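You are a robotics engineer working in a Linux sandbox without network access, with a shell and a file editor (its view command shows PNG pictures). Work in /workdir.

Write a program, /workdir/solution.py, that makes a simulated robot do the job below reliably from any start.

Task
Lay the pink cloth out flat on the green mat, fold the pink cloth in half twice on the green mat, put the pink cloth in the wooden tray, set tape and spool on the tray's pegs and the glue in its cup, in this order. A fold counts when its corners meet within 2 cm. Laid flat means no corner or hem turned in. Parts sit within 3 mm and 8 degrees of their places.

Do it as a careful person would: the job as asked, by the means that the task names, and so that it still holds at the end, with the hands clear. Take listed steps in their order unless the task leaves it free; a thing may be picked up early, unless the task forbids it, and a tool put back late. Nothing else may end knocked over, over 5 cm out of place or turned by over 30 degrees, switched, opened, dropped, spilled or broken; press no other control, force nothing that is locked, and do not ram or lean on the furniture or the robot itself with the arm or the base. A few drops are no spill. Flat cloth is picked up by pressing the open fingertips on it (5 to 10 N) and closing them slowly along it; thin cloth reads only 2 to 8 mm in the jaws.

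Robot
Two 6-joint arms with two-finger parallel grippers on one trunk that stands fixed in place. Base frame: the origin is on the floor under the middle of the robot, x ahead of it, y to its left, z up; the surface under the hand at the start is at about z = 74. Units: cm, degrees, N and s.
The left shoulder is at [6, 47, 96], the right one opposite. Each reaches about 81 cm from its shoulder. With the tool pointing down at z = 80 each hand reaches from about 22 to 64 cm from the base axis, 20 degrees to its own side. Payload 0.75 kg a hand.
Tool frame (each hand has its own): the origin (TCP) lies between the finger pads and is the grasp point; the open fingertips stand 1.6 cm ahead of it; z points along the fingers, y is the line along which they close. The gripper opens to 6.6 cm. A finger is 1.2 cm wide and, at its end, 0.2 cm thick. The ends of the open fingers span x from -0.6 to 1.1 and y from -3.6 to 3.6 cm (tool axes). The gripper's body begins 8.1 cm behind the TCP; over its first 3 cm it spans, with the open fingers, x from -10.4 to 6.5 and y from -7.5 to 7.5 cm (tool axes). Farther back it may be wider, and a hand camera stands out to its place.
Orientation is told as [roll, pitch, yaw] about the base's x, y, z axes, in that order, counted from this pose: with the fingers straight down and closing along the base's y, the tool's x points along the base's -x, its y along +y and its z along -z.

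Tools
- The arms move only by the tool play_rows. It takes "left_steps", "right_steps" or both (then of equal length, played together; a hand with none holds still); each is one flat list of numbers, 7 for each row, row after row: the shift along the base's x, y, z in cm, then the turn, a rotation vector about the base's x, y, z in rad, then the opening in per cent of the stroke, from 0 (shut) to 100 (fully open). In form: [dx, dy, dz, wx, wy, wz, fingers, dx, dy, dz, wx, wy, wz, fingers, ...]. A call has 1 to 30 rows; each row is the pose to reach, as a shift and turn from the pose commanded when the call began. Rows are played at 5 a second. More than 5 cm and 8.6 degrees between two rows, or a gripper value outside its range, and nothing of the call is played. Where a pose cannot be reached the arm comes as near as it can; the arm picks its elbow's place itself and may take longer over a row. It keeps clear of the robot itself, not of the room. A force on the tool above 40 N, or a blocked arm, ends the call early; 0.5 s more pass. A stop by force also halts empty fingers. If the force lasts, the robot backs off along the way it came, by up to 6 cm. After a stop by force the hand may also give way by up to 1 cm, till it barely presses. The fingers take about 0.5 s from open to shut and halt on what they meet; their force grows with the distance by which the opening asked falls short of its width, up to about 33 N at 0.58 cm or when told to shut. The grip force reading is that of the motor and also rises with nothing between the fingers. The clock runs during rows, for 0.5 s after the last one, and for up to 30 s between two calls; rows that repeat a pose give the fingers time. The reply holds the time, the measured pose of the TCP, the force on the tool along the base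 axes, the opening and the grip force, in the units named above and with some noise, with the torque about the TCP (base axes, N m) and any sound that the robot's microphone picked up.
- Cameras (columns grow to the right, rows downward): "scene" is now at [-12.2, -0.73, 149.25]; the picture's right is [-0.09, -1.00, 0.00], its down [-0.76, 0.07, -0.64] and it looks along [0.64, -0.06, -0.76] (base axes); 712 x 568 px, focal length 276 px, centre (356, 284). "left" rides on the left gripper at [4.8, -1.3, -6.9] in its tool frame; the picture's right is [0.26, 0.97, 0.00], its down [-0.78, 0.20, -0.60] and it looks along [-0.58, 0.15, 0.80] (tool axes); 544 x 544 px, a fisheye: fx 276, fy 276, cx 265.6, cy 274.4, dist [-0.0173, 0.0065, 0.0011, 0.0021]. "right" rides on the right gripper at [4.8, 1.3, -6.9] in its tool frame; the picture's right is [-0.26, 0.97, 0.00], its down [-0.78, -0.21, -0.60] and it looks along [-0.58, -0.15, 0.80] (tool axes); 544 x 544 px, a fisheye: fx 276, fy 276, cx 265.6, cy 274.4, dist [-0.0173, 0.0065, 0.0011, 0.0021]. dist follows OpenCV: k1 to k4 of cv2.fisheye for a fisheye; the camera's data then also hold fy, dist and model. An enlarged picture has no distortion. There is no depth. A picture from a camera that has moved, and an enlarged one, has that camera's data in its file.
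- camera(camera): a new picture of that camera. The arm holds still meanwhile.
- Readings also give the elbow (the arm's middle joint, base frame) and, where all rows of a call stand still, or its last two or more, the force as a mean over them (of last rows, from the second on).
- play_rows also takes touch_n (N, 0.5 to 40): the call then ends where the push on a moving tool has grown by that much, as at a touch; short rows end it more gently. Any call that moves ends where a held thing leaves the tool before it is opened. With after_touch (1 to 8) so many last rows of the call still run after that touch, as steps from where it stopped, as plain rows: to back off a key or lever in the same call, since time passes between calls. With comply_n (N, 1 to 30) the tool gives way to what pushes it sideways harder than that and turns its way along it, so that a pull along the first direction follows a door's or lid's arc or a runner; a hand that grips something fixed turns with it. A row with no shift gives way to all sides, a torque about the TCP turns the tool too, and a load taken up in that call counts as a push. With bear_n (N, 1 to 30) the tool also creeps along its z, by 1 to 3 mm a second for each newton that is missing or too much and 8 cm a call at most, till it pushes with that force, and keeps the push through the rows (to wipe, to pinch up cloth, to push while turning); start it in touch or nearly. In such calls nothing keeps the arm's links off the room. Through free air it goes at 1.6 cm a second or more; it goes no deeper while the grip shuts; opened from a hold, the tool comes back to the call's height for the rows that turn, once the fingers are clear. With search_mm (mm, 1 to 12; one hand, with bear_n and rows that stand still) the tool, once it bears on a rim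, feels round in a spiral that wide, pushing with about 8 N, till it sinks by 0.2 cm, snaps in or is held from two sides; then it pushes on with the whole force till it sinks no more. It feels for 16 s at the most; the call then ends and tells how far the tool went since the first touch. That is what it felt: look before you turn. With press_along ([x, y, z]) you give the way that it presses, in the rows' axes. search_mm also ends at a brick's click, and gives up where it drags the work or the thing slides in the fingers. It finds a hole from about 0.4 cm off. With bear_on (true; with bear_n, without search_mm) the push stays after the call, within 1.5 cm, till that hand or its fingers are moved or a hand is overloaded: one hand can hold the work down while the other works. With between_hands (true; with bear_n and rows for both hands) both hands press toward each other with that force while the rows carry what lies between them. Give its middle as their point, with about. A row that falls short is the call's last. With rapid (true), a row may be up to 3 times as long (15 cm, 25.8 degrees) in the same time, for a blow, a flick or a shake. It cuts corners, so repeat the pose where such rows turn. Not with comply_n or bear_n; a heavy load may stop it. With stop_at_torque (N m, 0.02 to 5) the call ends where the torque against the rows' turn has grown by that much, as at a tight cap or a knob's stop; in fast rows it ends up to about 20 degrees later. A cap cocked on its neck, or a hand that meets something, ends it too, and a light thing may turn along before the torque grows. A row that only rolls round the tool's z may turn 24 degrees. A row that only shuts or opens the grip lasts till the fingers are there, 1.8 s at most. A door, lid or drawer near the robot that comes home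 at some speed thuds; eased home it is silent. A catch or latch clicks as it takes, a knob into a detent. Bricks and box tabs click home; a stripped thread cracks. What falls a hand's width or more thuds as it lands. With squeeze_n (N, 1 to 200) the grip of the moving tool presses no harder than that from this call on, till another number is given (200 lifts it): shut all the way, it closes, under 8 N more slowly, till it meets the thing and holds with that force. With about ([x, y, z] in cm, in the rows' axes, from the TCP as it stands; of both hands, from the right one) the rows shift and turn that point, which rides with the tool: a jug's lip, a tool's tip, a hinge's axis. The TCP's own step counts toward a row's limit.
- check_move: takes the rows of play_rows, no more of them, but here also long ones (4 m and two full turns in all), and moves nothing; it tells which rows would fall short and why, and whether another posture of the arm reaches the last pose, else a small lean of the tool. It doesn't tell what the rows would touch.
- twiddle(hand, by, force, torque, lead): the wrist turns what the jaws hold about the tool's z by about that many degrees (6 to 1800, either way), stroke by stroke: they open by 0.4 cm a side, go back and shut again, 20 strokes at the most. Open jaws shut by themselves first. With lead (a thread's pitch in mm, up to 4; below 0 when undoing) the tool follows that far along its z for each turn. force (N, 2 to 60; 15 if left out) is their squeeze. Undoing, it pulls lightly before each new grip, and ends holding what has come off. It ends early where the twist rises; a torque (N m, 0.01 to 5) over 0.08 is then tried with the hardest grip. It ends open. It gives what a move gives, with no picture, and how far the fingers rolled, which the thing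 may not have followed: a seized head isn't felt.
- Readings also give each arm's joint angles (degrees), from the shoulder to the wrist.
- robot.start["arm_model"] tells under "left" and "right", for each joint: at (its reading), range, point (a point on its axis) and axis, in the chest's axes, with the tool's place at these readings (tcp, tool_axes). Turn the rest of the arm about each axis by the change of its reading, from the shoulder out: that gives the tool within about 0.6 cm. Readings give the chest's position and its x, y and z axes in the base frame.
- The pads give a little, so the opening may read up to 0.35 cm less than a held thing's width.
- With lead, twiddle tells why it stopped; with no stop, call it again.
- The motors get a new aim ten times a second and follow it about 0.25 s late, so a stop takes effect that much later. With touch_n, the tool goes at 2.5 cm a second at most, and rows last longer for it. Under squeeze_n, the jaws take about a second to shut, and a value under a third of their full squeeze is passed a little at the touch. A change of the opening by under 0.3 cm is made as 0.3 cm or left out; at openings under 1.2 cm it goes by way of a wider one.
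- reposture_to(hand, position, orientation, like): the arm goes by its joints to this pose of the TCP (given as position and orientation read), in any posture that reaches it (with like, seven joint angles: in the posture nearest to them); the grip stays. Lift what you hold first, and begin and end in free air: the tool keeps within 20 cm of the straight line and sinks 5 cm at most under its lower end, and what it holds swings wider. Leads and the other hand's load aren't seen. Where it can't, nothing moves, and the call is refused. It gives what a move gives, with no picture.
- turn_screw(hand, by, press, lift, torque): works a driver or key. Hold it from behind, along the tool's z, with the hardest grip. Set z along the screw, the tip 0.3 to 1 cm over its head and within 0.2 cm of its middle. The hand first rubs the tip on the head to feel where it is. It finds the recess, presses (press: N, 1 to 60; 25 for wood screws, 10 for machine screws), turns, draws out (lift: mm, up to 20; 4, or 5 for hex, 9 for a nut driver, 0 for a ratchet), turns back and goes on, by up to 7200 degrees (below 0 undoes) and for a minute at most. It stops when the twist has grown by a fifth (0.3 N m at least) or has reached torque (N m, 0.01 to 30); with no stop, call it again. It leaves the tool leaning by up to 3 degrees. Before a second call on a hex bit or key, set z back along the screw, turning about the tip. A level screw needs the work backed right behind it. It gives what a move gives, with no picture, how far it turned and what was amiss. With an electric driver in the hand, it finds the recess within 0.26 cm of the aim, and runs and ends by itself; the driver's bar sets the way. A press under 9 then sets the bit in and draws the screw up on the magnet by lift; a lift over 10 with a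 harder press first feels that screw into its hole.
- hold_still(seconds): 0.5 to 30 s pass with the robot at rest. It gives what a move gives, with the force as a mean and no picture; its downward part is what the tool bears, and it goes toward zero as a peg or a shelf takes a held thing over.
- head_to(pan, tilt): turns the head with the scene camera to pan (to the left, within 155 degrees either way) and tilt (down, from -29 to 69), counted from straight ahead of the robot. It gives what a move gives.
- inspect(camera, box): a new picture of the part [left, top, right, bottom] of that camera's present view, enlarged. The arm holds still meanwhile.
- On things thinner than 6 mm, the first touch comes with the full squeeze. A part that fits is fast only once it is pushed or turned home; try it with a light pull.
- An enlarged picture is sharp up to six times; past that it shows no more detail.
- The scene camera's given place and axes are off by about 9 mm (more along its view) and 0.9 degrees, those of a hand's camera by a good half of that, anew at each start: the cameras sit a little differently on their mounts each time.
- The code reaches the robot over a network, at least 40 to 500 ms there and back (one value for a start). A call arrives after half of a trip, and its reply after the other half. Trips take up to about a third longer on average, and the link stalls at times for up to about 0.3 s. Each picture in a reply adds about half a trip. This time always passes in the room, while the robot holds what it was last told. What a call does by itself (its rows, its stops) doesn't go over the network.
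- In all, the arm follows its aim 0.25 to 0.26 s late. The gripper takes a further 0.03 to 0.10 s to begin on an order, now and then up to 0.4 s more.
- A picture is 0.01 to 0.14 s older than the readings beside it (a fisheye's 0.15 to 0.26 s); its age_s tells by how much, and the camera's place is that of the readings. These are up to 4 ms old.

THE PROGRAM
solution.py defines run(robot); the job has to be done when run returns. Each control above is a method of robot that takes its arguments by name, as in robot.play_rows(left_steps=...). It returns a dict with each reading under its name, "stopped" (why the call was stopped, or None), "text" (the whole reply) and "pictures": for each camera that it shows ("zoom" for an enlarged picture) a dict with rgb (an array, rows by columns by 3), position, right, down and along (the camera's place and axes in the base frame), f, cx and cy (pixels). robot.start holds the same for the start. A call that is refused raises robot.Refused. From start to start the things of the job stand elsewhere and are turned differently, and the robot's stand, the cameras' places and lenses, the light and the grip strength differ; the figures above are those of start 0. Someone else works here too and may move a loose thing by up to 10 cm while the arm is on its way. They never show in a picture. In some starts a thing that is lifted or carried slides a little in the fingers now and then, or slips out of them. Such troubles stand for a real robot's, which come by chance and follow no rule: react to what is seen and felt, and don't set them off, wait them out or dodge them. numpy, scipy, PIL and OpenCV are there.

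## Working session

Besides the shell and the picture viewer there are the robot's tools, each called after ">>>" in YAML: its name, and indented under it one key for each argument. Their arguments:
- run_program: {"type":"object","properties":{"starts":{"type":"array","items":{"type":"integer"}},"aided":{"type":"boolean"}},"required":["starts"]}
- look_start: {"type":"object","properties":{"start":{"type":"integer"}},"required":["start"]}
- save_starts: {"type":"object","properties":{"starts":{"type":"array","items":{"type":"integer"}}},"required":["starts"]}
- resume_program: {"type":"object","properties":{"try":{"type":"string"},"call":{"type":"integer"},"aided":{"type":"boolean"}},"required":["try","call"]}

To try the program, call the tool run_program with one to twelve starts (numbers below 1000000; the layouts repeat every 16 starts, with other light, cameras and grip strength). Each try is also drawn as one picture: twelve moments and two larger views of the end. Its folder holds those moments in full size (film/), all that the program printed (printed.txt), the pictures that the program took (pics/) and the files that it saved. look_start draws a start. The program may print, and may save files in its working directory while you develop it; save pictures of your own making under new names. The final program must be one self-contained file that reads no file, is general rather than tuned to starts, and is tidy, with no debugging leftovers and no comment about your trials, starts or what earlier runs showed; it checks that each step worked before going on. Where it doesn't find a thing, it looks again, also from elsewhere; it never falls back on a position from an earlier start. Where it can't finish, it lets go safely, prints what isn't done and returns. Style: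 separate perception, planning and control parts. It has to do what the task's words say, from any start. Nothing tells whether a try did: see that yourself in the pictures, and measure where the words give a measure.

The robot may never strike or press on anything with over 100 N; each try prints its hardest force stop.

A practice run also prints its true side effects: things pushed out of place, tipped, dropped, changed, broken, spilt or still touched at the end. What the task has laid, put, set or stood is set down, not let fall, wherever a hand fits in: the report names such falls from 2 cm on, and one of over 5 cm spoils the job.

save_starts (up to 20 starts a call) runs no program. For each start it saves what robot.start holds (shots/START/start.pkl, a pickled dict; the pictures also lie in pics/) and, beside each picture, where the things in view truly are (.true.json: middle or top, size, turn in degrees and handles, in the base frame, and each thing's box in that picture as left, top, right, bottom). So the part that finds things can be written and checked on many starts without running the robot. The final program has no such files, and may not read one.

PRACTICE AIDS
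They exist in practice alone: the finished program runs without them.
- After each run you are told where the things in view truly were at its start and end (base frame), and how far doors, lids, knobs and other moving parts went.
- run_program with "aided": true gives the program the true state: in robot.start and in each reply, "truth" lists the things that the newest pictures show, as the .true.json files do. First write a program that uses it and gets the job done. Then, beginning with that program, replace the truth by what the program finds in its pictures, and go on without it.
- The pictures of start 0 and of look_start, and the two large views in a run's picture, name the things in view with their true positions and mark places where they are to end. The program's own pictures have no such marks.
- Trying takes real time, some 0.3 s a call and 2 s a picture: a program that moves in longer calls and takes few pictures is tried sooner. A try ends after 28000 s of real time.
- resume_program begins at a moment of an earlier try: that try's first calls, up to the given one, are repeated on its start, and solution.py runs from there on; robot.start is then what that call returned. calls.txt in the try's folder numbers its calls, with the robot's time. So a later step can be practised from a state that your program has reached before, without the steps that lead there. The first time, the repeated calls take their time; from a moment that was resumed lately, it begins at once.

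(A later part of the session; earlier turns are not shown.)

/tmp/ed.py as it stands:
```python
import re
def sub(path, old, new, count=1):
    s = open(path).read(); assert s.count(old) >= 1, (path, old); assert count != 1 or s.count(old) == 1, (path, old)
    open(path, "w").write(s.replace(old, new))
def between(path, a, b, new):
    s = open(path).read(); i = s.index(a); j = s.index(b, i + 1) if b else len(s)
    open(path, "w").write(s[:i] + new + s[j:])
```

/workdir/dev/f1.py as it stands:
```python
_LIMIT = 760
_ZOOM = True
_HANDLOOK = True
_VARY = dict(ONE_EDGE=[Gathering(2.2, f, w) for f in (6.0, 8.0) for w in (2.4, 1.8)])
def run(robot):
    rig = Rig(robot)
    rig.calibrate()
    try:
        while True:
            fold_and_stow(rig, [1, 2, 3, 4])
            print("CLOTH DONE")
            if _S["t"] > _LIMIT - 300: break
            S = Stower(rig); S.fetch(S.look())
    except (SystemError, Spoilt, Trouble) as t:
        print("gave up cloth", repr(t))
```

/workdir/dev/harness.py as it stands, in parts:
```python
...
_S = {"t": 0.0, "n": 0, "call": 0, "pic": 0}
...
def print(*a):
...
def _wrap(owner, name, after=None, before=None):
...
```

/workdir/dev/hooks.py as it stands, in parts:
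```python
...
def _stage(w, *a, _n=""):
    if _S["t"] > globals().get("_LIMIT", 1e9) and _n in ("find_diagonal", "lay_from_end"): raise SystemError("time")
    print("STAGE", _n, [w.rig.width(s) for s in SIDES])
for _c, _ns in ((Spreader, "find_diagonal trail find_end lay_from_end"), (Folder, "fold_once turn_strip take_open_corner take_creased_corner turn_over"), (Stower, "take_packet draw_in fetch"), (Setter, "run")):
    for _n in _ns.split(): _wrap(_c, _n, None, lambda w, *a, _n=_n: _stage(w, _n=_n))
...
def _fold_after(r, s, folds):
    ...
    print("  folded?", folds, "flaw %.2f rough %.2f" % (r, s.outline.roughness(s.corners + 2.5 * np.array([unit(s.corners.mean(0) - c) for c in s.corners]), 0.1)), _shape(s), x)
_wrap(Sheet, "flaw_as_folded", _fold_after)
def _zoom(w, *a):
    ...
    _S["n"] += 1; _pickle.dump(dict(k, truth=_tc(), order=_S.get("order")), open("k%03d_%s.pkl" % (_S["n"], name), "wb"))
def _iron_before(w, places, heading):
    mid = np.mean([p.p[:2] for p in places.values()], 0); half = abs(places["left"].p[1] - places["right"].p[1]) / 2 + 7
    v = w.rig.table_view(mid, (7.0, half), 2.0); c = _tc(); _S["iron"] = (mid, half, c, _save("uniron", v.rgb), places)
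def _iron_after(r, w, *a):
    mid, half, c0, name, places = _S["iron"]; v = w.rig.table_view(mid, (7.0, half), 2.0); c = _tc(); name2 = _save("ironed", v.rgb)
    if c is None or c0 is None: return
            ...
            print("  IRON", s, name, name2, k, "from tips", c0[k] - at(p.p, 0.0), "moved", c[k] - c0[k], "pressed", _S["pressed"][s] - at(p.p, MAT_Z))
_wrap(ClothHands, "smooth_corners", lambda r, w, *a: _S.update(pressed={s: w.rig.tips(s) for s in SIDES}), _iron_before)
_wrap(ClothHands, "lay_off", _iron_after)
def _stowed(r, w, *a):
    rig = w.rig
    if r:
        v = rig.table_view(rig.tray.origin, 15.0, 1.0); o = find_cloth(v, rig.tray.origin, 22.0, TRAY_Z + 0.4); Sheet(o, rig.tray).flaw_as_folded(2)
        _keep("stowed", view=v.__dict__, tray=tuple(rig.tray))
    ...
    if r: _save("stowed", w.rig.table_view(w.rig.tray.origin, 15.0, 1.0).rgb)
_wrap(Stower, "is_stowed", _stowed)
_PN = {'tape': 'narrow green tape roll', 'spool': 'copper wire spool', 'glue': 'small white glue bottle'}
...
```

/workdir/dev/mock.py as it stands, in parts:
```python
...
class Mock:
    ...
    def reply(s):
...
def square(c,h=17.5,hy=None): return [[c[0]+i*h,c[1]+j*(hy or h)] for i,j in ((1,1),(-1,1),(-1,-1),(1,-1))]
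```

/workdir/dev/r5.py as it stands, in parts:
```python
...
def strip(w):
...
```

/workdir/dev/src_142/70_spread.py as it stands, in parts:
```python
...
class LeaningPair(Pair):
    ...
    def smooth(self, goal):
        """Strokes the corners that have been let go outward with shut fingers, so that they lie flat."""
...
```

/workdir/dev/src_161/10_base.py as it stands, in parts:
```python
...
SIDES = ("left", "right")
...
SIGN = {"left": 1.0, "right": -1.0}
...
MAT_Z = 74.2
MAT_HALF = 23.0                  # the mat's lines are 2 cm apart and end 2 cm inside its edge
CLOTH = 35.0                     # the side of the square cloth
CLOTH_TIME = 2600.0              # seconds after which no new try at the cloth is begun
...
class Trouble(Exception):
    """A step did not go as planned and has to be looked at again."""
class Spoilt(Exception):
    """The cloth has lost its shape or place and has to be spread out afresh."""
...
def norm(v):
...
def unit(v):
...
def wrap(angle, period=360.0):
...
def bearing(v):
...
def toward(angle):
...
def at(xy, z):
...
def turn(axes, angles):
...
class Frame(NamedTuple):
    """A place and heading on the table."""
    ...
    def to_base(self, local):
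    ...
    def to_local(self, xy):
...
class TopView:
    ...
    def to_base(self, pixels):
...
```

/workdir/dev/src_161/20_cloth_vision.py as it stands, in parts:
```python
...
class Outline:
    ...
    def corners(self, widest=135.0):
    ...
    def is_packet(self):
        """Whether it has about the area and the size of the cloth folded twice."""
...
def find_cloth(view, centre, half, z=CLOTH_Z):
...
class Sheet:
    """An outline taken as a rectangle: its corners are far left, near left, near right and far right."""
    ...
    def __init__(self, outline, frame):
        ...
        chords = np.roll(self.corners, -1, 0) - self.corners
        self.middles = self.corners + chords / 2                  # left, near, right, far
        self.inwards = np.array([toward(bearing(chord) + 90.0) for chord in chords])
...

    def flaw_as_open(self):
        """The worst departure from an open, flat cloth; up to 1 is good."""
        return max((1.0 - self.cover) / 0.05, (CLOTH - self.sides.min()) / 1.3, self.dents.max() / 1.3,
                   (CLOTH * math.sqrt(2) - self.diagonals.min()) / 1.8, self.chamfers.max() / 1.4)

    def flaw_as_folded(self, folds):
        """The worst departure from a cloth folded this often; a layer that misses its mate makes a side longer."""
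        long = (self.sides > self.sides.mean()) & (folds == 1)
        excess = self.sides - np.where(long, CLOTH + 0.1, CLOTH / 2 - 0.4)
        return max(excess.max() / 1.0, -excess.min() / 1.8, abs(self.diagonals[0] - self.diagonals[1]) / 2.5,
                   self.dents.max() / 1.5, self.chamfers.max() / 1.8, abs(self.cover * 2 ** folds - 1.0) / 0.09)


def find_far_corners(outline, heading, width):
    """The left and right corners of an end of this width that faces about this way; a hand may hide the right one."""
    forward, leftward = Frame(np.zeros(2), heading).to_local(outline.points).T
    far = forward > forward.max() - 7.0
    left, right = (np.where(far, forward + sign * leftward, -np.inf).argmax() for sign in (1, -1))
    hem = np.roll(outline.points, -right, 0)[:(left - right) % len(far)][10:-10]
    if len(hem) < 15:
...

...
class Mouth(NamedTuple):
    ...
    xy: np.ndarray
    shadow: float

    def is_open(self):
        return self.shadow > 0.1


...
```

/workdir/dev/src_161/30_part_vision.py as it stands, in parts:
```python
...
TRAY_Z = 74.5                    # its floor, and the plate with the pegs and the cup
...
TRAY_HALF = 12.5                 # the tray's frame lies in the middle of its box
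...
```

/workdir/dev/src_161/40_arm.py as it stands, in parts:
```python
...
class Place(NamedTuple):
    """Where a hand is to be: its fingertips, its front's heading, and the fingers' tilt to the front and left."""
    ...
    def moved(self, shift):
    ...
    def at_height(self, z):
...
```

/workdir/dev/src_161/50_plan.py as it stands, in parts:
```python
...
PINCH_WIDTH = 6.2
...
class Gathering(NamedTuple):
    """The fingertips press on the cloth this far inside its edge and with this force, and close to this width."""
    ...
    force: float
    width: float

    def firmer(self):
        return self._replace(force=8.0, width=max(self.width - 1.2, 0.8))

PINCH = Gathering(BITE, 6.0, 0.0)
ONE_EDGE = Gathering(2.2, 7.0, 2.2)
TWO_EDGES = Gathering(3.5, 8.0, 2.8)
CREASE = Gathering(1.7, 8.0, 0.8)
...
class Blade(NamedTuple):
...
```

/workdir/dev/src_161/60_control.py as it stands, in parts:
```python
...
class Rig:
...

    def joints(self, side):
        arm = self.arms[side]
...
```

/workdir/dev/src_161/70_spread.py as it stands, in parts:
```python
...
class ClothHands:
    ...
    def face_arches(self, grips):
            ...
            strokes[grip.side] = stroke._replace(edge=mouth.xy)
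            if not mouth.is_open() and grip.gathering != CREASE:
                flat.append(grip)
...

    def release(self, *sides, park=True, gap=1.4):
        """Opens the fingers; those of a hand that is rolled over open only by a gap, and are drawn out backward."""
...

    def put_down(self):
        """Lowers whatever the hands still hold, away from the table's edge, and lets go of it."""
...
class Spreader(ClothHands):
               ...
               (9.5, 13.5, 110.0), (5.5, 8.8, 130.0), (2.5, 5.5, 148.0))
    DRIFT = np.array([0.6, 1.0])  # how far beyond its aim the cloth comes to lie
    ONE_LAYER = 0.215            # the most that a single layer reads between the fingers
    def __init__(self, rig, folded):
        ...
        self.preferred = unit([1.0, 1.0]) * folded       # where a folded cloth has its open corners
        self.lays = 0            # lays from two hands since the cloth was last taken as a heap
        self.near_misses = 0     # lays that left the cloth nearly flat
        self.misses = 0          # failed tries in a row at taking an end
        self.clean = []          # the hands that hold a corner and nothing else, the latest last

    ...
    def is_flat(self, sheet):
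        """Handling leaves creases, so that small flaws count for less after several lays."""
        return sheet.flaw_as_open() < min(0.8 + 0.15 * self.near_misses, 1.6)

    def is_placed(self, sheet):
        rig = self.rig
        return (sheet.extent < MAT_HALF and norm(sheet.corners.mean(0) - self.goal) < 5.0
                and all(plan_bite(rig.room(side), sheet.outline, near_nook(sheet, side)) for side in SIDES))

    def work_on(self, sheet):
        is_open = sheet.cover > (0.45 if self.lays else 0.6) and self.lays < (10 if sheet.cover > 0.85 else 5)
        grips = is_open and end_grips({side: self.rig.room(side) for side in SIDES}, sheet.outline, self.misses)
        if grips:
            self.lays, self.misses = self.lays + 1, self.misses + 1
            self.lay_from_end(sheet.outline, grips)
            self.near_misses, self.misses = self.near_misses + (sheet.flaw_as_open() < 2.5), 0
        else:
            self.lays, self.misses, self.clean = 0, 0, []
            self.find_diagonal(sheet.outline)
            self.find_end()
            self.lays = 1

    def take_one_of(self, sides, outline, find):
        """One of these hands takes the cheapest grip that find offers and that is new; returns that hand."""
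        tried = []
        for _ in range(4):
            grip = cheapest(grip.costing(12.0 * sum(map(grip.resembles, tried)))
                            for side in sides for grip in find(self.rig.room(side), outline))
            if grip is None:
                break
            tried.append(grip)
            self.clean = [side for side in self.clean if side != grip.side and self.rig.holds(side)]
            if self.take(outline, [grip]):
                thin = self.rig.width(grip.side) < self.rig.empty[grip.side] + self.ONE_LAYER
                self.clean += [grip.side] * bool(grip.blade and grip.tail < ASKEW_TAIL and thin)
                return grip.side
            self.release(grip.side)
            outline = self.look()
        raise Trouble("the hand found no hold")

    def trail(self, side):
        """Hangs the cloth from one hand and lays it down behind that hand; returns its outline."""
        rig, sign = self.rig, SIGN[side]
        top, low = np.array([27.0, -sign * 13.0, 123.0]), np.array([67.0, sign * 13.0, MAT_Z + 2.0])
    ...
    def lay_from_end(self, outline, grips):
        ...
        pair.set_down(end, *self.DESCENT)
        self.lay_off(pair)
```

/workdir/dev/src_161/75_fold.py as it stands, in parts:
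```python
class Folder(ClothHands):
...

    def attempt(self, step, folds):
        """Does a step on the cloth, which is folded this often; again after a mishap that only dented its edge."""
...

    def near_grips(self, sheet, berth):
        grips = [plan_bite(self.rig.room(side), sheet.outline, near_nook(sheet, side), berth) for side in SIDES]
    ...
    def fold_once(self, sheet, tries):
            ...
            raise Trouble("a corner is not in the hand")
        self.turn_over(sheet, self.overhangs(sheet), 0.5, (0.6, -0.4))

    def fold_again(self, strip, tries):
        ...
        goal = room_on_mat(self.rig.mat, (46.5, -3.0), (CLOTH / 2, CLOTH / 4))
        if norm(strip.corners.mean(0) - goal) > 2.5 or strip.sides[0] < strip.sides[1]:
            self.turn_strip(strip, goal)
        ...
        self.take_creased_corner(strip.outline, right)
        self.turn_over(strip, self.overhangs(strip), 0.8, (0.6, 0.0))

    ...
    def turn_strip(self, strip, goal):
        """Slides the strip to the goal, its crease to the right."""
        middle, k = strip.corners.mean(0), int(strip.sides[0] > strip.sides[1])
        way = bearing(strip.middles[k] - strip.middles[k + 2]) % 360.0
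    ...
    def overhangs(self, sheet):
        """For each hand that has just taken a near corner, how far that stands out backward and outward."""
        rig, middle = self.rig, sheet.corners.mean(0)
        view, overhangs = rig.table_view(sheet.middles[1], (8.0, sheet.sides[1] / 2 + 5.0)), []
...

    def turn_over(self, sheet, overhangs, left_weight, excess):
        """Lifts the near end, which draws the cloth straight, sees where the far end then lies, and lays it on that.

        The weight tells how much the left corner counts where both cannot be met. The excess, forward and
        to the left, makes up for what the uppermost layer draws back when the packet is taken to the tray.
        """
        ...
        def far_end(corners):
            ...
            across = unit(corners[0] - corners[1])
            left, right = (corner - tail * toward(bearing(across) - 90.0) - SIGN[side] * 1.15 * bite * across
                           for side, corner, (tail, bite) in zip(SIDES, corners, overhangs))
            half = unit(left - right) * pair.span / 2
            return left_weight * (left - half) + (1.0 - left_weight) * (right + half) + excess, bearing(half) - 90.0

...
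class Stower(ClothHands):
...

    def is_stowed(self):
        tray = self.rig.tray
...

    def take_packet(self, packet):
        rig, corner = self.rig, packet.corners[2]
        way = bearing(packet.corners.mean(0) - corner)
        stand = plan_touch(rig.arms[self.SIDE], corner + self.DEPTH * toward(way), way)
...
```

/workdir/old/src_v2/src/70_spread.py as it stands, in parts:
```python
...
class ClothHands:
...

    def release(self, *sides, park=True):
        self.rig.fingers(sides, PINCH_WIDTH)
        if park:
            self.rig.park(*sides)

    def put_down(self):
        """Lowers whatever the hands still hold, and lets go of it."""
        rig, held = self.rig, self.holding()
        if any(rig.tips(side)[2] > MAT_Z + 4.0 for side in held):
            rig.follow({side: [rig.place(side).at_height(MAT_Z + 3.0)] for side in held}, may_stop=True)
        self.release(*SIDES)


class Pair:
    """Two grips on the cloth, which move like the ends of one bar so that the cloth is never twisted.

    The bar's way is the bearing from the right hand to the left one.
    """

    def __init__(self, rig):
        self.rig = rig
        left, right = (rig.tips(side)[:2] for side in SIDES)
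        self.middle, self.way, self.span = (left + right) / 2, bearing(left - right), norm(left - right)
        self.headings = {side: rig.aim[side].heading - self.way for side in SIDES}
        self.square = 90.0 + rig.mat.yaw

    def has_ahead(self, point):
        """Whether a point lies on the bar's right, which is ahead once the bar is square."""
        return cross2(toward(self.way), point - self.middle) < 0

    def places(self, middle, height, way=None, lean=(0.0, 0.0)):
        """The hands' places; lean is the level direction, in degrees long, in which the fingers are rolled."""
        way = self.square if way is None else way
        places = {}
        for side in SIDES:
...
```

View /tmp/m.png

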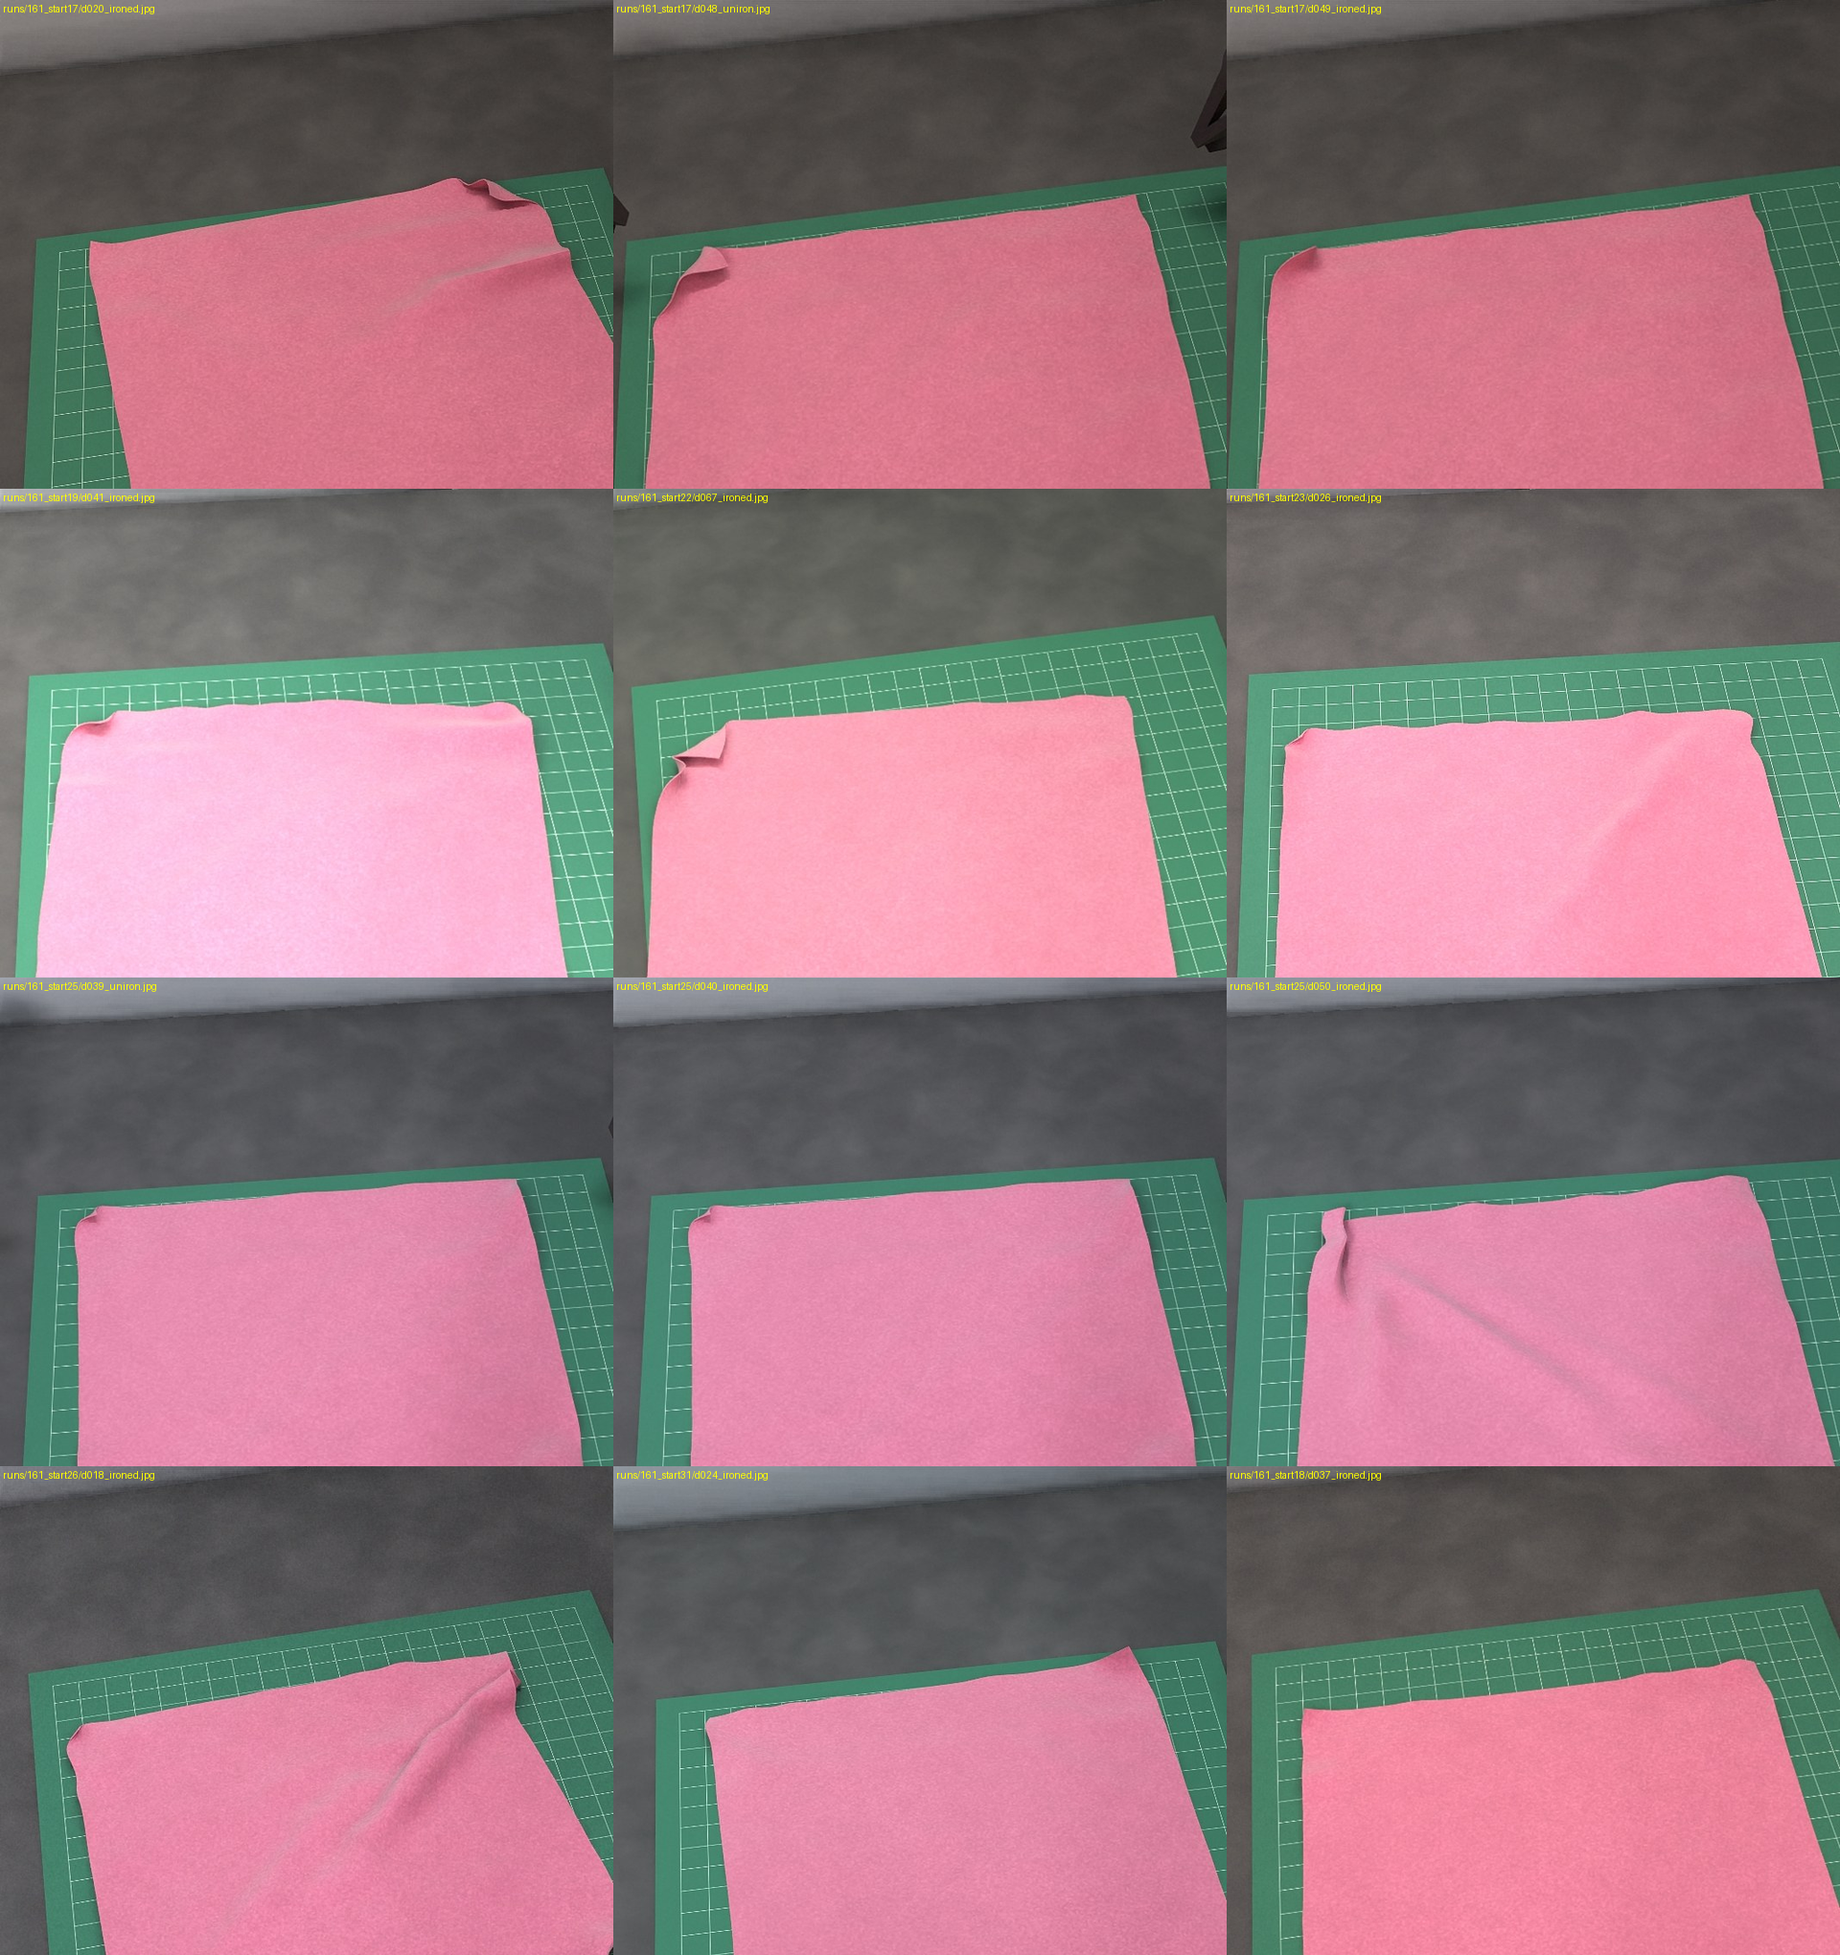

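```bash
cd /workdir; cat > /tmp/e1.py <<'E'
exec(open("/tmp/ed.py").read())
P="src/50_plan.py"; S="src/70_spread.py"; F="src/75_fold.py"; V="src/20_cloth_vision.py"
sub(P,'''    width: float

    def firmer(self):''','''    width: float
    shadow: float = 0.0          # an arch that has stayed up casts a shadow at least this deep

    def firmer(self):''')
sub(P,"ONE_EDGE = Gathering(2.2, 7.0, 2.2)\nTWO_EDGES = Gathering(3.5, 8.0, 2.8)","ONE_EDGE = Gathering(2.2, 6.0, 2.1, 0.1)\nTWO_EDGES = Gathering(3.5, 8.0, 2.8, 0.35)")
sub(V,'''    shadow: float

    def is_open(self):
        return self.shadow > 0.1
''','''    shadow: float
''')
sub(S,"            if not mouth.is_open() and grip.gathering != CREASE:","            if mouth.shadow < grip.gathering.shadow:")
between(S,"    def release(self, *sides","    def put_down(self):",'''    def release(self, *sides, park=True):
        """Opens the fingers; those of a hand that is rolled over are drawn out backward, the lower one clear of the mat."""
        rig = self.rig
        rolled = [side for side in sides if abs(rig.aim[side].roll) > 20.0]
        upright = [side for side in sides if side not in rolled]
        shut = [side for side in rolled if rig.opening[side] < 1.4]
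        if upright:
            rig.fingers(upright, PINCH_WIDTH)
        if shut:
            rig.fingers(shut, 1.4)
            rig.follow({side: [rig.place(side).moved(0.7 * unit(rig.tips(side) - rig.lower_tip(side)))] for side in shut},
                       opening=2.8, may_stop=True)
        if rolled:
            backs = {side: -unit(rig.pose(side)[1][:2, 2]) for side in rolled}
            rig.follow({side: [rig.place(side).moved(at(d * back, z)) for d, z in ((2.0, 1.0), (4.0, 2.0), (6.0, 6.0))]
                        for side, back in backs.items()}, speed=1.2, may_stop=True)
        if park:
            rig.park(*sides)

    def lay_off(self, pair, brushing):
        """Lets go of two corners that have been set down, and brushes them smooth.

        The steps of brushing tell how far out toward the corners, and how high, the shut fingers go.
        """
        rig, places = self.rig, {side: self.rig.place(side) for side in SIDES}
        self.release(*SIDES, park=False)
        rig.follow({side: [place.moved(at(out * toward(pair.heading + SIGN[side] * 50.0), 0.0)).at_height(MAT_Z + z)
                           for out, z in brushing] for side, place in places.items()},
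                   opening=0.0, speed=1.5, settle=1, may_stop=True)
        if self.holding():
            raise Trouble("the cloth clings to the hand")
        rig.park(*SIDES)

''')
sub(S,"        self.lay_off(pair)","        self.lay_off(pair, self.BRUSHING)")
sub(S,"    DRIFT = np.array([0.6, 1.0])","    BRUSHING = ((-2.0, 6.0), (-2.0, 1.1), (1.8, 0.9), (2.2, 0.3))\n    DRIFT = np.array([0.6, 1.0])")
between(S,"        self.lays = 0            # lays from","        self.near_misses = 0",'''        self.lays = 0            # lays from two hands since the cloth was last a heap, or nearly flat
''')
sub(S,'''        self.clean = []          # the hands''','''        self.slid = False        # whether it has been slid since it was laid
        self.clean = []          # the hands''')
sub(S,"min(0.8 + 0.15 * self.near_misses, 1.6)","min(1.15 + 0.1 * self.near_misses, 2.0)")
between(S,"    def work_on(self, sheet):","    def take_one_of(",'''    def work_on(self, sheet):
        nearly_flat = sheet.flaw_as_open() < 3.0
        self.slid = nearly_flat and not self.slid and not self.is_placed(sheet) and norm(sheet.middle - self.goal) < 12.0
        if self.slid:
            self.slide_to_goal(sheet)
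            return
        is_open = sheet.cover > (0.45 if self.lays else 0.6) and (self.lays < 5 or nearly_flat)
        grips = is_open and end_grips({side: self.rig.room(side) for side in SIDES}, sheet.outline, self.misses)
        if grips:
            self.lays, self.misses = 1 if nearly_flat else self.lays + 1, self.misses + 1
            self.lay_from_end(sheet.outline, grips)
            self.near_misses, self.misses = self.near_misses + nearly_flat, 0
        else:
            self.lays, self.misses, self.clean = 0, 0, []
            self.find_diagonal(sheet.outline)
            self.find_end()
            self.lays = 1

    def slide_to_goal(self, sheet):
        """Draws an open cloth that lies askew into its place, with the fingertips on its leading half."""
        way, shift = bearing(sheet.middles[3] - sheet.middles[1]), self.goal - sheet.middle
        lead = np.clip(4.0 * shift @ toward(way), -8.0, 3.0)

        def places(u):
            now = Frame(sheet.middle + u * shift, way + u * wrap(self.rig.mat.yaw - way))
            return {side: Place(at(now.to_base([lead, SIGN[side] * 13.5]), MAT_Z), now.yaw - SIGN[side] * 15.0)
                    for side in SIDES}

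        self.slide_round(sheet.outline, places)

''')
sub(S,"norm(sheet.corners.mean(0) - self.goal) < 5.0","norm(sheet.middle - self.goal) < 5.0")
sub(V,"        self.middles = self.corners + chords / 2 ","        self.middle = self.corners.mean(0)\n        self.middles = self.corners + chords / 2 ")
between(V,"    def flaw_as_open(self):","def find_far_corners",'''    def flaw_as_open(self):
        """The worst departure from an open, flat cloth; up to 1 is good. A blunt near corner is turned under."""
        return max((1.0 - self.cover) / 0.05, (CLOTH - self.sides.min()) / 1.3, self.dents.max() / 1.3,
                   (CLOTH * math.sqrt(2) - self.diagonals.min()) / 1.8, (self.chamfers / [1.4, 1.1, 1.1, 1.4]).max())

    def flaw_as_strip(self):
        """The same for a cloth folded once; a layer that misses its mate makes a side longer."""
        excess = self.sides - np.where(self.sides > self.sides.mean(), CLOTH + 0.1, CLOTH / 2 - 0.4)
        return max(excess.max() / 1.25, -excess.min() / 2.2, abs(self.diagonals[0] - self.diagonals[1]) / 3.1,
                   self.dents.max() / 1.9, self.chamfers.max() / 2.2, abs(2.0 * self.cover - 1.0) / 0.11)

    def flaw_as_packet(self):
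        """The same for a cloth folded twice, with the second crease at its near side and the loose corners far left."""
        excess = np.maximum(self.sides - (CLOTH / 2 - 0.3), 0.0)
        return max(math.hypot(2.0 * excess[0], excess[3]) / 2.0, excess.max() / 2.0, (CLOTH / 2 - self.sides.min()) / 3.5,
                   self.dents.max() / 2.2, self.chamfers[0] / 2.0, abs(4.0 * self.cover - 1.0) / 0.15)


''')
between(F,"    BORNE = ","    def attempt(",'''    OPEN_BERTHS = (6.5, 7.8, 5.8, 8.6, 7.0)  # where the strip's arches are raised, try by try
    CREASE_BERTHS = (6.0, 7.8, 5.2)
    BRUSHING = ((-1.0, 6.0), (-1.0, 2.0), (1.7, 1.3), (1.7, 0.7))

    def checked(self, folds, leeway):
        """How the cloth lies, if it is folded this often with no greater flaw than leeway; that grows as time runs out."""
        sheet = Sheet(self.look(), self.rig.mat)
        flaw = (sheet.flaw_as_open, sheet.flaw_as_strip, sheet.flaw_as_packet)[folds]()
        if flaw > max(leeway, self.rig.leeway()):
            raise Spoilt(f"the cloth does not lie true after {folds} folds")
        if sheet.extent > MAT_HALF + 0.3 and folds != 1:
            raise Spoilt("the cloth is not on the mat")
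        return sheet

''')
between(F,"    def attempt(","    def near_grips(",'''    def attempt(self, step, folds, leeway):
        """Does a step on the cloth, which is folded this often; again after a mishap that only dented its edge."""
        for tries in range(len(self.OPEN_BERTHS)):
            sheet = self.checked(folds, leeway + 0.8 * bool(tries))
            try:
                return step(sheet, tries)
            except Trouble as trouble:
                print("folding:", trouble)
                self.put_down()
        raise Spoilt("the cloth could not be picked up")

    def run(self):
        self.attempt(self.fold_once, 0, 2.2)
        self.attempt(self.fold_again, 1, 1.0)
        self.checked(2, 1.2)

''')
sub(F,"0.5, (0.6, -0.4))","0.5, ((-0.2, -0.4), (0.5, -0.4)))")
sub(F,"0.8, (0.6, 0.0))","0.8, ((0.6, 0.6), (0.6, 0.6)))")
sub(F,"> -2.2","> -1.4")
sub(F,"norm(strip.corners.mean(0) - goal)","norm(strip.middle - goal)")
sub(F,"middle, k = strip.corners.mean(0), int","middle, k = strip.middle, int")
sub(F,"rig, middle = self.rig, sheet.corners.mean(0)","rig, middle = self.rig, sheet.middle")
sub(F,"packet.corners.mean(0) - corner","packet.middle - corner")
sub(F,"overhangs, left_weight, excess):","overhangs, left_weight, excesses):")
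sub(F,'''The excess, forward and
        to the left, makes up for what the uppermost layer draws back when the packet is taken to the tray.''','''Each corner's excess, forward
        and to the left, makes up for what its layer draws back when the cloth is gripped later.''')
sub(F,'''            left, right = (corner - tail * toward(bearing(across) - 90.0) - SIGN[side] * 1.15 * bite * across
                           for side, corner, (tail, bite) in zip(SIDES, corners, overhangs))''','''            left, right = (corner + excess - tail * toward(bearing(across) - 90.0) - SIGN[side] * 1.15 * bite * across
                           for side, corner, excess, (tail, bite) in zip(SIDES, corners, excesses, overhangs))''')
sub(F,"(right + half) + excess, bearing","(right + half), bearing")
sub(F,"        self.lay_off(pair)","        self.lay_off(pair, self.BRUSHING)")
sub(F,'''            outline = self.look()
            if not outline.is_packet():
                break
            if self.is_stowed():
                return
''','''            outline, stowed = self.look(), self.packet_in_tray()
            if stowed and stowed.flaw_as_packet() < max(1.1, rig.leeway()):
                return
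            if stowed or not outline.is_packet():
                break
''')
between(F,"    def is_stowed(self):","    def take_packet(",'''    def packet_in_tray(self):
        """How the packet lies, which turns to the left on its way, if it is all within the tray; else None."""
        tray = self.rig.tray
        outline = find_cloth(self.rig.table_view(tray.origin, 22.0), tray.origin, 22.0, TRAY_Z + 0.4)
        if outline and outline.is_packet() and np.abs(tray.to_local(outline.points)).max() < TRAY_HALF + 0.8:
            return Sheet(outline, tray._replace(yaw=tray.yaw + 90.0))
        return None

''')
sub("src/60_control.py",'''    def joints(self, side):''','''    def leeway(self):
        """The flaw in a fold that has to be borne because there is no time left to start over."""
        return 2.5 * (self.reply["t"] > CLOTH_TIME - 150.0)

    def joints(self, side):''')
E
python3 /tmp/e1.py; grep -n "CLOTH_TIME\|class Frame" -A3 src/10_base.py | head -40; cat dev/t7.py | head -70; grep -n "look d" runs/161_start28/log.txt | sed -n '/\[43[3-5] /p'; grep "\[34[4-6] " runs/161_start31/log.txt | cut -c1-200
```

```text
26:CLOTH_TIME = 2600.0              # seconds after which no new try at the cloth is begun
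27-STROKE = 6.6
28-TIP_AHEAD = 1.6                  # from the TCP to the fingertips
29-TIP_CORNER_X = 0.93              # tool x of the fingertip corner that the hand camera sees
--
84:class Frame(NamedTuple):
85-    """A place and heading on the table."""
86-    origin: np.ndarray
87-    yaw: float
exec(open('/workdir/dev/mock.py').read())
import traceback,time
find_bite=lambda *a: Bite(2.2,4.0); _k=[0]
def find_mouth(v,e,i): _k[0]+=1; return Mouth(e[:2], 0.3*(_k[0]%3>0))
pass; find_corner=lambda v,e,*a: e
def G(g): return g and (g.side, "B%+d/%d" % (g.blade.roll, g.blade.heading) if g.blade else "P", g.stand.p[:2], round(g.stand.heading), round(g.stand.tilt), round(float(g.cost), 1))
for n in (0,3):
    m,rig=mock_rig(n); rig.scene=View(m.start['pictures']['scene'])
    print(rig.mat)
    sp=Spreader(rig,False); m.poly=square(sp.goal); sp.run(); sheet=Sheet(sp.look(),rig.mat); print(sheet.sides, sheet.flaw_as_open())
    def attempt(f,*a):
        t=time.time(); m.t=0
        try: r=f(*a); print(f.__name__,'ok',round(m.t), '%.1fs'%(time.time()-t), m.worst); m.worst={}; return r
        except (Trouble,Spoilt) as t: print(f.__name__,'TROUBLE',t)
        except Exception: traceback.print_exc()
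    rooms=lambda: {s:rig.room(s) for s in SIDES}
    for c in ((47,-2),(45,-10),(42,5),(50,8)):
      for ang in (0,20,40,-20,-40):
        m.poly=(np.array(square((0,0)))@turn('z',ang)[:2,:2].T+c).tolist(); o=sp.look(); g=end_grips(rooms(),o,0); print(c,ang,g and [G(x) for x in g])
    m.poly=square(sp.goal); o=sp.look()
    attempt(sp.lay_from_end,o,end_grips(rooms(),o,0))
    far=[plan_bite(rig.room(s),o,Nook(sheet.corners[k],np.array([-1.,0]),sheet.inwards[j])) for s,k,j in (('left',0,0),('right',3,2))]; print([G(x) for x in far])
    if all(far): attempt(sp.lay_from_end,o,far)
    m.poly=[[66,13],[47,12],[30,-11],[52,-8]]
    attempt(sp.find_diagonal,sp.look()); sp.clean=sp.clean or ["left"]; attempt(sp.find_end); sp.put_down()
    m.poly=square(sp.goal)
    f=Folder(rig)
    attempt(f.fold_once,sheet,0)
    m.poly=square((45.5,-5.5),8.75,17.5); strip=Sheet(f.look(),rig.mat); print(strip.flaw_as_folded(1))
    attempt(f.turn_strip,strip,np.array([46.5,-3]))
    m.poly=square((46.5,-3),17.5,8.75); strip=Sheet(f.look(),rig.mat); print(strip.flaw_as_folded(1))
    attempt(f.fold_again,strip,0); _d=Outline.depth; Outline.depth=lambda o,xy: -5 if __import__("sys")._getframe(1).f_code.co_name=="take_open_corner" else _d(o,xy); attempt(f.fold_again,strip,1); Outline.depth=_d
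    m.poly=square((45,-3),8.75); p=Sheet(f.look(),rig.mat); print(p.flaw_as_folded(2))
    s=Stower(rig); attempt(s.take_packet,p); attempt(s.draw_in); attempt(s.fetch,p.outline); attempt(s.is_stowed)
212:[434 1003s]   look d099_scene.jpg cover 0.43 [[30.7, 3.1, 79.9], [60.4, 5.9, 74.7], [61.6, 5.1, 75.0], [31.7, 4.4, 78.6]] 0.46
[345 776s]   look d076_scene.jpg cover 0.40 [[57.9, 8.3, 75.1], [57.7, 8.4, 75.1], [26.5, 1.8, 80.0], [26.4, 0.8, 81.3]] 0.47
[345 776s]   layers depth -1.53
[346 779s] folding: a layer is not in the hand
```

```bash
cd /workdir; cat > /tmp/e2.py <<'E'
exec(open("/tmp/ed.py").read())
sub("src/75_fold.py","> -1.4","> -0.7")
t=open("dev/t7.py").read().replace("flaw_as_folded(1)","flaw_as_strip()").replace("flaw_as_folded(2)","flaw_as_packet()").replace("s.is_stowed","s.packet_in_tray")
t=t.replace("    m.poly=square(sp.goal); o=sp.look()\n","    m.poly=(np.array(square((0,0)))@turn('z',12)[:2,:2].T+sp.goal+[3,-3]).tolist(); attempt(sp.work_on,Sheet(sp.look(),rig.mat)); print('slid',sp.slid)\n    m.poly=square(sp.goal); o=sp.look()\n")
open("dev/t7.py","w").write(t)
t=open("dev/f1.py").read()
t=t.replace('_LIMIT = 760','_LIMIT = 740\n_HARD = 960').replace("_HANDLOOK = True","_HANDLOOK = False")
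t=t.replace('_VARY = dict(ONE_EDGE=[Gathering(2.2, f, w) for f in (6.0, 8.0) for w in (2.4, 1.8)])','_VARY = dict(TWO_EDGES=[Gathering(3.5, f, w, 0.35) for f, w in ((8.0, 2.8), (6.0, 2.0))])')
t=t.replace("_LIMIT - 300","_HARD - 90")
t=t.replace('_wrap(Sheet, "flaw_as_folded", _fold_after)','_wrap(Sheet, "flaw_as_strip", lambda r, s: _fold_after(r, s, 1))\n_wrap(Sheet, "flaw_as_packet", lambda r, s: _fold_after(r, s, 2))')
t=t.replace('def _iron_before(w, places, heading):\n','def _iron_before(w, *a, park=True):\n    places = _S.get("places")\n    if park or not places: return\n')
t=t.replace('''_wrap(ClothHands, "smooth_corners", lambda r, w, *a: _S.update(pressed={s: w.rig.tips(s) for s in SIDES}), _iron_before)
_wrap(ClothHands, "lay_off", _iron_after)''','''_wrap(ClothHands, "release", lambda r, w, *a, **k: _iron_before(w, *a, **k))
_wrap(Rig, "park", None, lambda rig, *a: _S.update(pressed={s: rig.tips(s) for s in SIDES}))
_wrap(ClothHands, "lay_off", _iron_after, lambda w, *a: _S.update(places={s: w.rig.place(s) for s in SIDES}))
_wrap(ClothHands, "put_down", None, lambda w: _S.update(places=None))''')
t=t.replace('''    mid, half, c0, name, places = _S["iron"];''','''    _S["places"] = None
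    mid, half, c0, name, places = _S["iron"];''')
t=t.replace('; Sheet(o, rig.tray).flaw_as_folded(2)','').replace('_wrap(Stower, "is_stowed", _stowed)','_wrap(Stower, "packet_in_tray", lambda r, w: _stowed(bool(r), w))')
t=t.replace('"find_diagonal trail find_end lay_from_end"','"find_diagonal trail find_end lay_from_end slide_to_goal"')
t=t.replace('''    print("STAGE", _n,''','''    if _S["t"] > _HARD - {"fold_once": 100, "take_open_corner": 60}.get(_n, -200): raise SystemError("time")
    print("STAGE", _n,''')
open("dev/f1.py","w").write(t)
E
python3 /tmp/e2.py; cat dev/build.sh; cat dev/harness.py; python3 dev/t7.py | grep -v "^(" | cut -c1-100
```

```text
#!/bin/bash
cd /workdir; cat src/*.py dev/$1.py dev/harness.py > solution.py; python3 -m py_compile solution.py; python3 -m pyflakes solution.py 2>/dev/null | head


# ======================================================================== dev harness
import time as _time, pickle as _pickle, traceback as _tb, os as _os, glob as _glob
np.set_printoptions(precision=1, suppress=True, linewidth=250)
_log = open("log.txt", "a")
_T0 = _time.time()
_S = {"t": 0.0, "n": 0, "call": 0, "pic": 0}
_print = print
_START = _os.getcwd().split("start")[-1]
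def print(*a):
    _log.write("[%d %.0fs] " % (_S["call"], _S["t"]) + " ".join("%.2f" % x if isinstance(x, float) else str(x) for x in a) + "\n"); _log.flush()
class _Robot:
    def __init__(s, r): s._r = r; s.start = r.start; s.Refused = r.Refused
    def __getattr__(s, n):
        f = getattr(s._r, n)
        def g(**k):
            r = f(**k); _S["call"] += 1; _S["t"] = r.get("t", _S["t"])
            if r.get("stopped"): print("   STOP", r["stopped"])
            if n == "play_rows":
                x = [l for l in r["text"].split("\n") if not l.startswith(("left", "right", "chest", "head", "t:", "stop"))]
                if x: print("   TEXT", x)
            if r.get("pictures"):
                _S["truth"] = r.get("truth") or []
            return r
        return g
def _truth(name):
    x = [t for t in _S.get("truth", []) if t["name"] == name]
    return x[-1] if x else None
def _save(name, rgb):
    _S["n"] += 1; n = "d%03d_%s.jpg" % (_S["n"], name); cv2.imwrite(n, np.ascontiguousarray(rgb[..., ::-1]), [1, 88]); return n
def _wrap(owner, name, after=None, before=None):
    if not (name in owner if isinstance(owner, dict) else hasattr(owner, name)): return
    f = owner[name] if isinstance(owner, dict) else getattr(owner, name)
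    def g(*a, **k):
        if before: before(*a, **k)
        r = f(*a, **k)
        if after: after(r, *a, **k)
        return r
    if isinstance(owner, dict): owner[name] = g
    else: setattr(owner, name, g)
def _dump(rig, path="state.pkl"):
    _pickle.dump(dict(arms={s: a.__dict__ for s, a in rig.arms.items()}, mat=tuple(rig.mat), scene=rig.scene.__dict__, shift=_S.get("shift", 0), empty=getattr(rig, "empty", None), tray=rig.tray and tuple(rig.tray), standing={p.name: f for p, f in rig.standing.items()}), open(path, "wb"))
def _restore(robot, run):
    d = _pickle.load(open("/workdir/runs/%s_start%s/state.pkl" % (run, _START), "rb"))
    rig = Rig.__new__(Rig); rig.robot = robot; rig.reply = robot.hold_still(seconds=0.5); rig.arms = {}
    for s in SIDES:
        rig.arms[s] = Arm.__new__(Arm); rig.arms[s].__dict__.update(d["arms"][s])
    rig.mat = Frame(*d["mat"]); rig.scene = View.__new__(View); rig.scene.__dict__.update(d["scene"]); _S["shift"] = d["shift"]
    rig.tray = Frame(*d["tray"]) if d.get("tray") else Frame(rig.mat.to_base([7.0, -37.0]), rig.mat.yaw); rig.standing = {p: d["standing"][p.name] for p in PARTS if p.name in d.get("standing", {})}
    rig.empty = d.get("empty") or {s: 0.0 for s in SIDES}
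    rig.lag = {s: np.zeros(6) for s in SIDES}; rig.opening = {s: rig.width(s) if rig.width(s) > 1.0 else 0.0 for s in SIDES}; rig.aim = {}
    for s in SIDES:
        rig.opening[s] = min(rig.opening[s], STROKE); p, R = rig.pose(s); rig.aim[s] = Place(p, bearing(R[:, 1]) - 90.0)
    _S["rig"] = rig
    return rig
def _draw(o, view, centre, half):
    if half in (36.0, 30.0): return
    top = TopView(view, o.middle if o else centre, 27 if not o or o.area > 400 else 16, MAT_Z + .3, .12 if not o or o.area > 400 else .071)
    im = top.rgb.copy()
    if o:
        for c in o.corners():
            cv2.line(im, *[tuple(top.to_pixels(p).round().astype(int).tolist()) for p in (c.xy, c.xy + 1.5 * c.inward)], (0, 0, 255), 1)
    t = _truth("pink cloth")
    if t:
        for i, c in enumerate(t["own_corners"]):
            u = top.to_pixels(np.array(c[:2]) + _S.get("shift", 0)).round().astype(int).tolist(); cv2.circle(im, u, 4, (255, 255, 0), 1); cv2.putText(im, str(i), (u[0] + 5, u[1]), 0, .4, (255, 255, 0))
    name = _save("scene", im); _S["im"] = (top, im, name)
    print("  look", name, o and "cover %.2f" % (o.area / CLOTH ** 2), t and t["own_corners"], t and t["lies_open"])
_wrap(globals(), "find_cloth", lambda o, view, centre, half, *a, **k: _draw(o, view, centre, half))
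def _mark(w, outline, places, opening, *a, **k):
    top, im, name = _S["im"]
    for p in places.values():
        for k in (1, -1): cv2.circle(im, top.to_pixels(p.p[:2] + k * toward(p.heading + 90.0) * opening / 2).round().astype(int).tolist(), 3, (0, 255, 255), -1)
    cv2.imwrite(name, np.ascontiguousarray(im[..., ::-1]))
_wrap(ClothHands, "hover", None, _mark)
def _cal_after(r, rig):
    t = _truth("green mat"); _S["rig"] = rig
    if t: _S["shift"] = rig.mat.origin - t["top"][:2]
    print("calibrated", rig.mat, _S.get("shift"), [len(a.sightings) for a in rig.arms.values()], getattr(rig, "empty", None)); _dump(rig)
_wrap(Rig, "calibrate", _cal_after)
if _os.path.exists("/workdir/dev/hooks.py"): exec(open("/workdir/dev/hooks.py").read())
_run = run
def run(robot):
    try: _run(_Robot(robot))
    except Exception: print(_tb.format_exc()); _print("EXC", _tb.format_exc()[-200:])
    if "rig" in _S: _dump(_S["rig"])
    print("real time %.0f" % (_time.time() - _T0))
Frame(origin=array([ 50.1 , -10.95]), yaw=0.0)
[35.31 35.39 35.34 35.22] 0.24423761721154338
work_on TROUBLE the cloth clings to the hand
slid False
lay_from_end TROUBLE the cloth clings to the hand
[('left', 'B-45/14', array([59.4 ,  6.98]), -75, 32, 2.0), ('right', 'B+45/0', array([ 59.31, -22.92
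lay_from_end TROUBLE the cloth clings to the hand
find_diagonal TROUBLE the cloth has slipped out
find_end ok 161 2.1s {('right', np.float64(25.0), np.float64(-25.0), np.float64(110.0)): (0.0, array
fold_once TROUBLE the cloth clings to the hand
0.5502852244336935
turn_strip ok 26 0.2s {('left', np.float64(30.0), np.float64(5.0), np.float64(80.0)): (0.0, array([ 
0.7120224574998957
fold_again TROUBLE a layer is not in the hand
fold_again TROUBLE the cloth clings to the hand
0.6987364228905301
take_packet ok 17 0.1s {('left', np.float64(30.0), np.float64(5.0), np.float64(75.0)): (0.0, array([
draw_in ok 14 0.1s {}
fetch ok 0 0.0s {}
packet_in_tray ok 0 0.1s {}
Frame(origin=array([50.63, -9.16]), yaw=0.8593693706337291)
[35.39 35.26 35.38 35.36] 0.2586919196447985
work_on TROUBLE the cloth clings to the hand
slid False
lay_from_end TROUBLE the cloth clings to the hand
[('left', 'B-45/15', array([59.98,  8.74]), -75, 30, 1.9), ('right', 'B+36/0', array([ 59.82, -20.92
lay_from_end TROUBLE the cloth clings to the hand
find_diagonal TROUBLE the cloth has slipped out
find_end ok 179 1.8s {('left', np.float64(30.0), np.float64(10.0), np.float64(80.0)): (0.0, array([ 
fold_once TROUBLE the cloth clings to the hand
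0.5570643079944887
turn_strip ok 26 0.2s {('left', np.float64(30.0), np.float64(10.0), np.float64(80.0)): (0.0, array([
0.7212310714233041
fold_again TROUBLE a layer is not in the hand
fold_again TROUBLE the cloth clings to the hand
0.8504697926481536
take_packet ok 17 0.0s {('left', np.float64(30.0), np.float64(5.0), np.float64(75.0)): (0.0, array([
draw_in ok 14 0.1s {}
fetch ok 0 0.0s {}
packet_in_tray ok 0 0.0s {}
```

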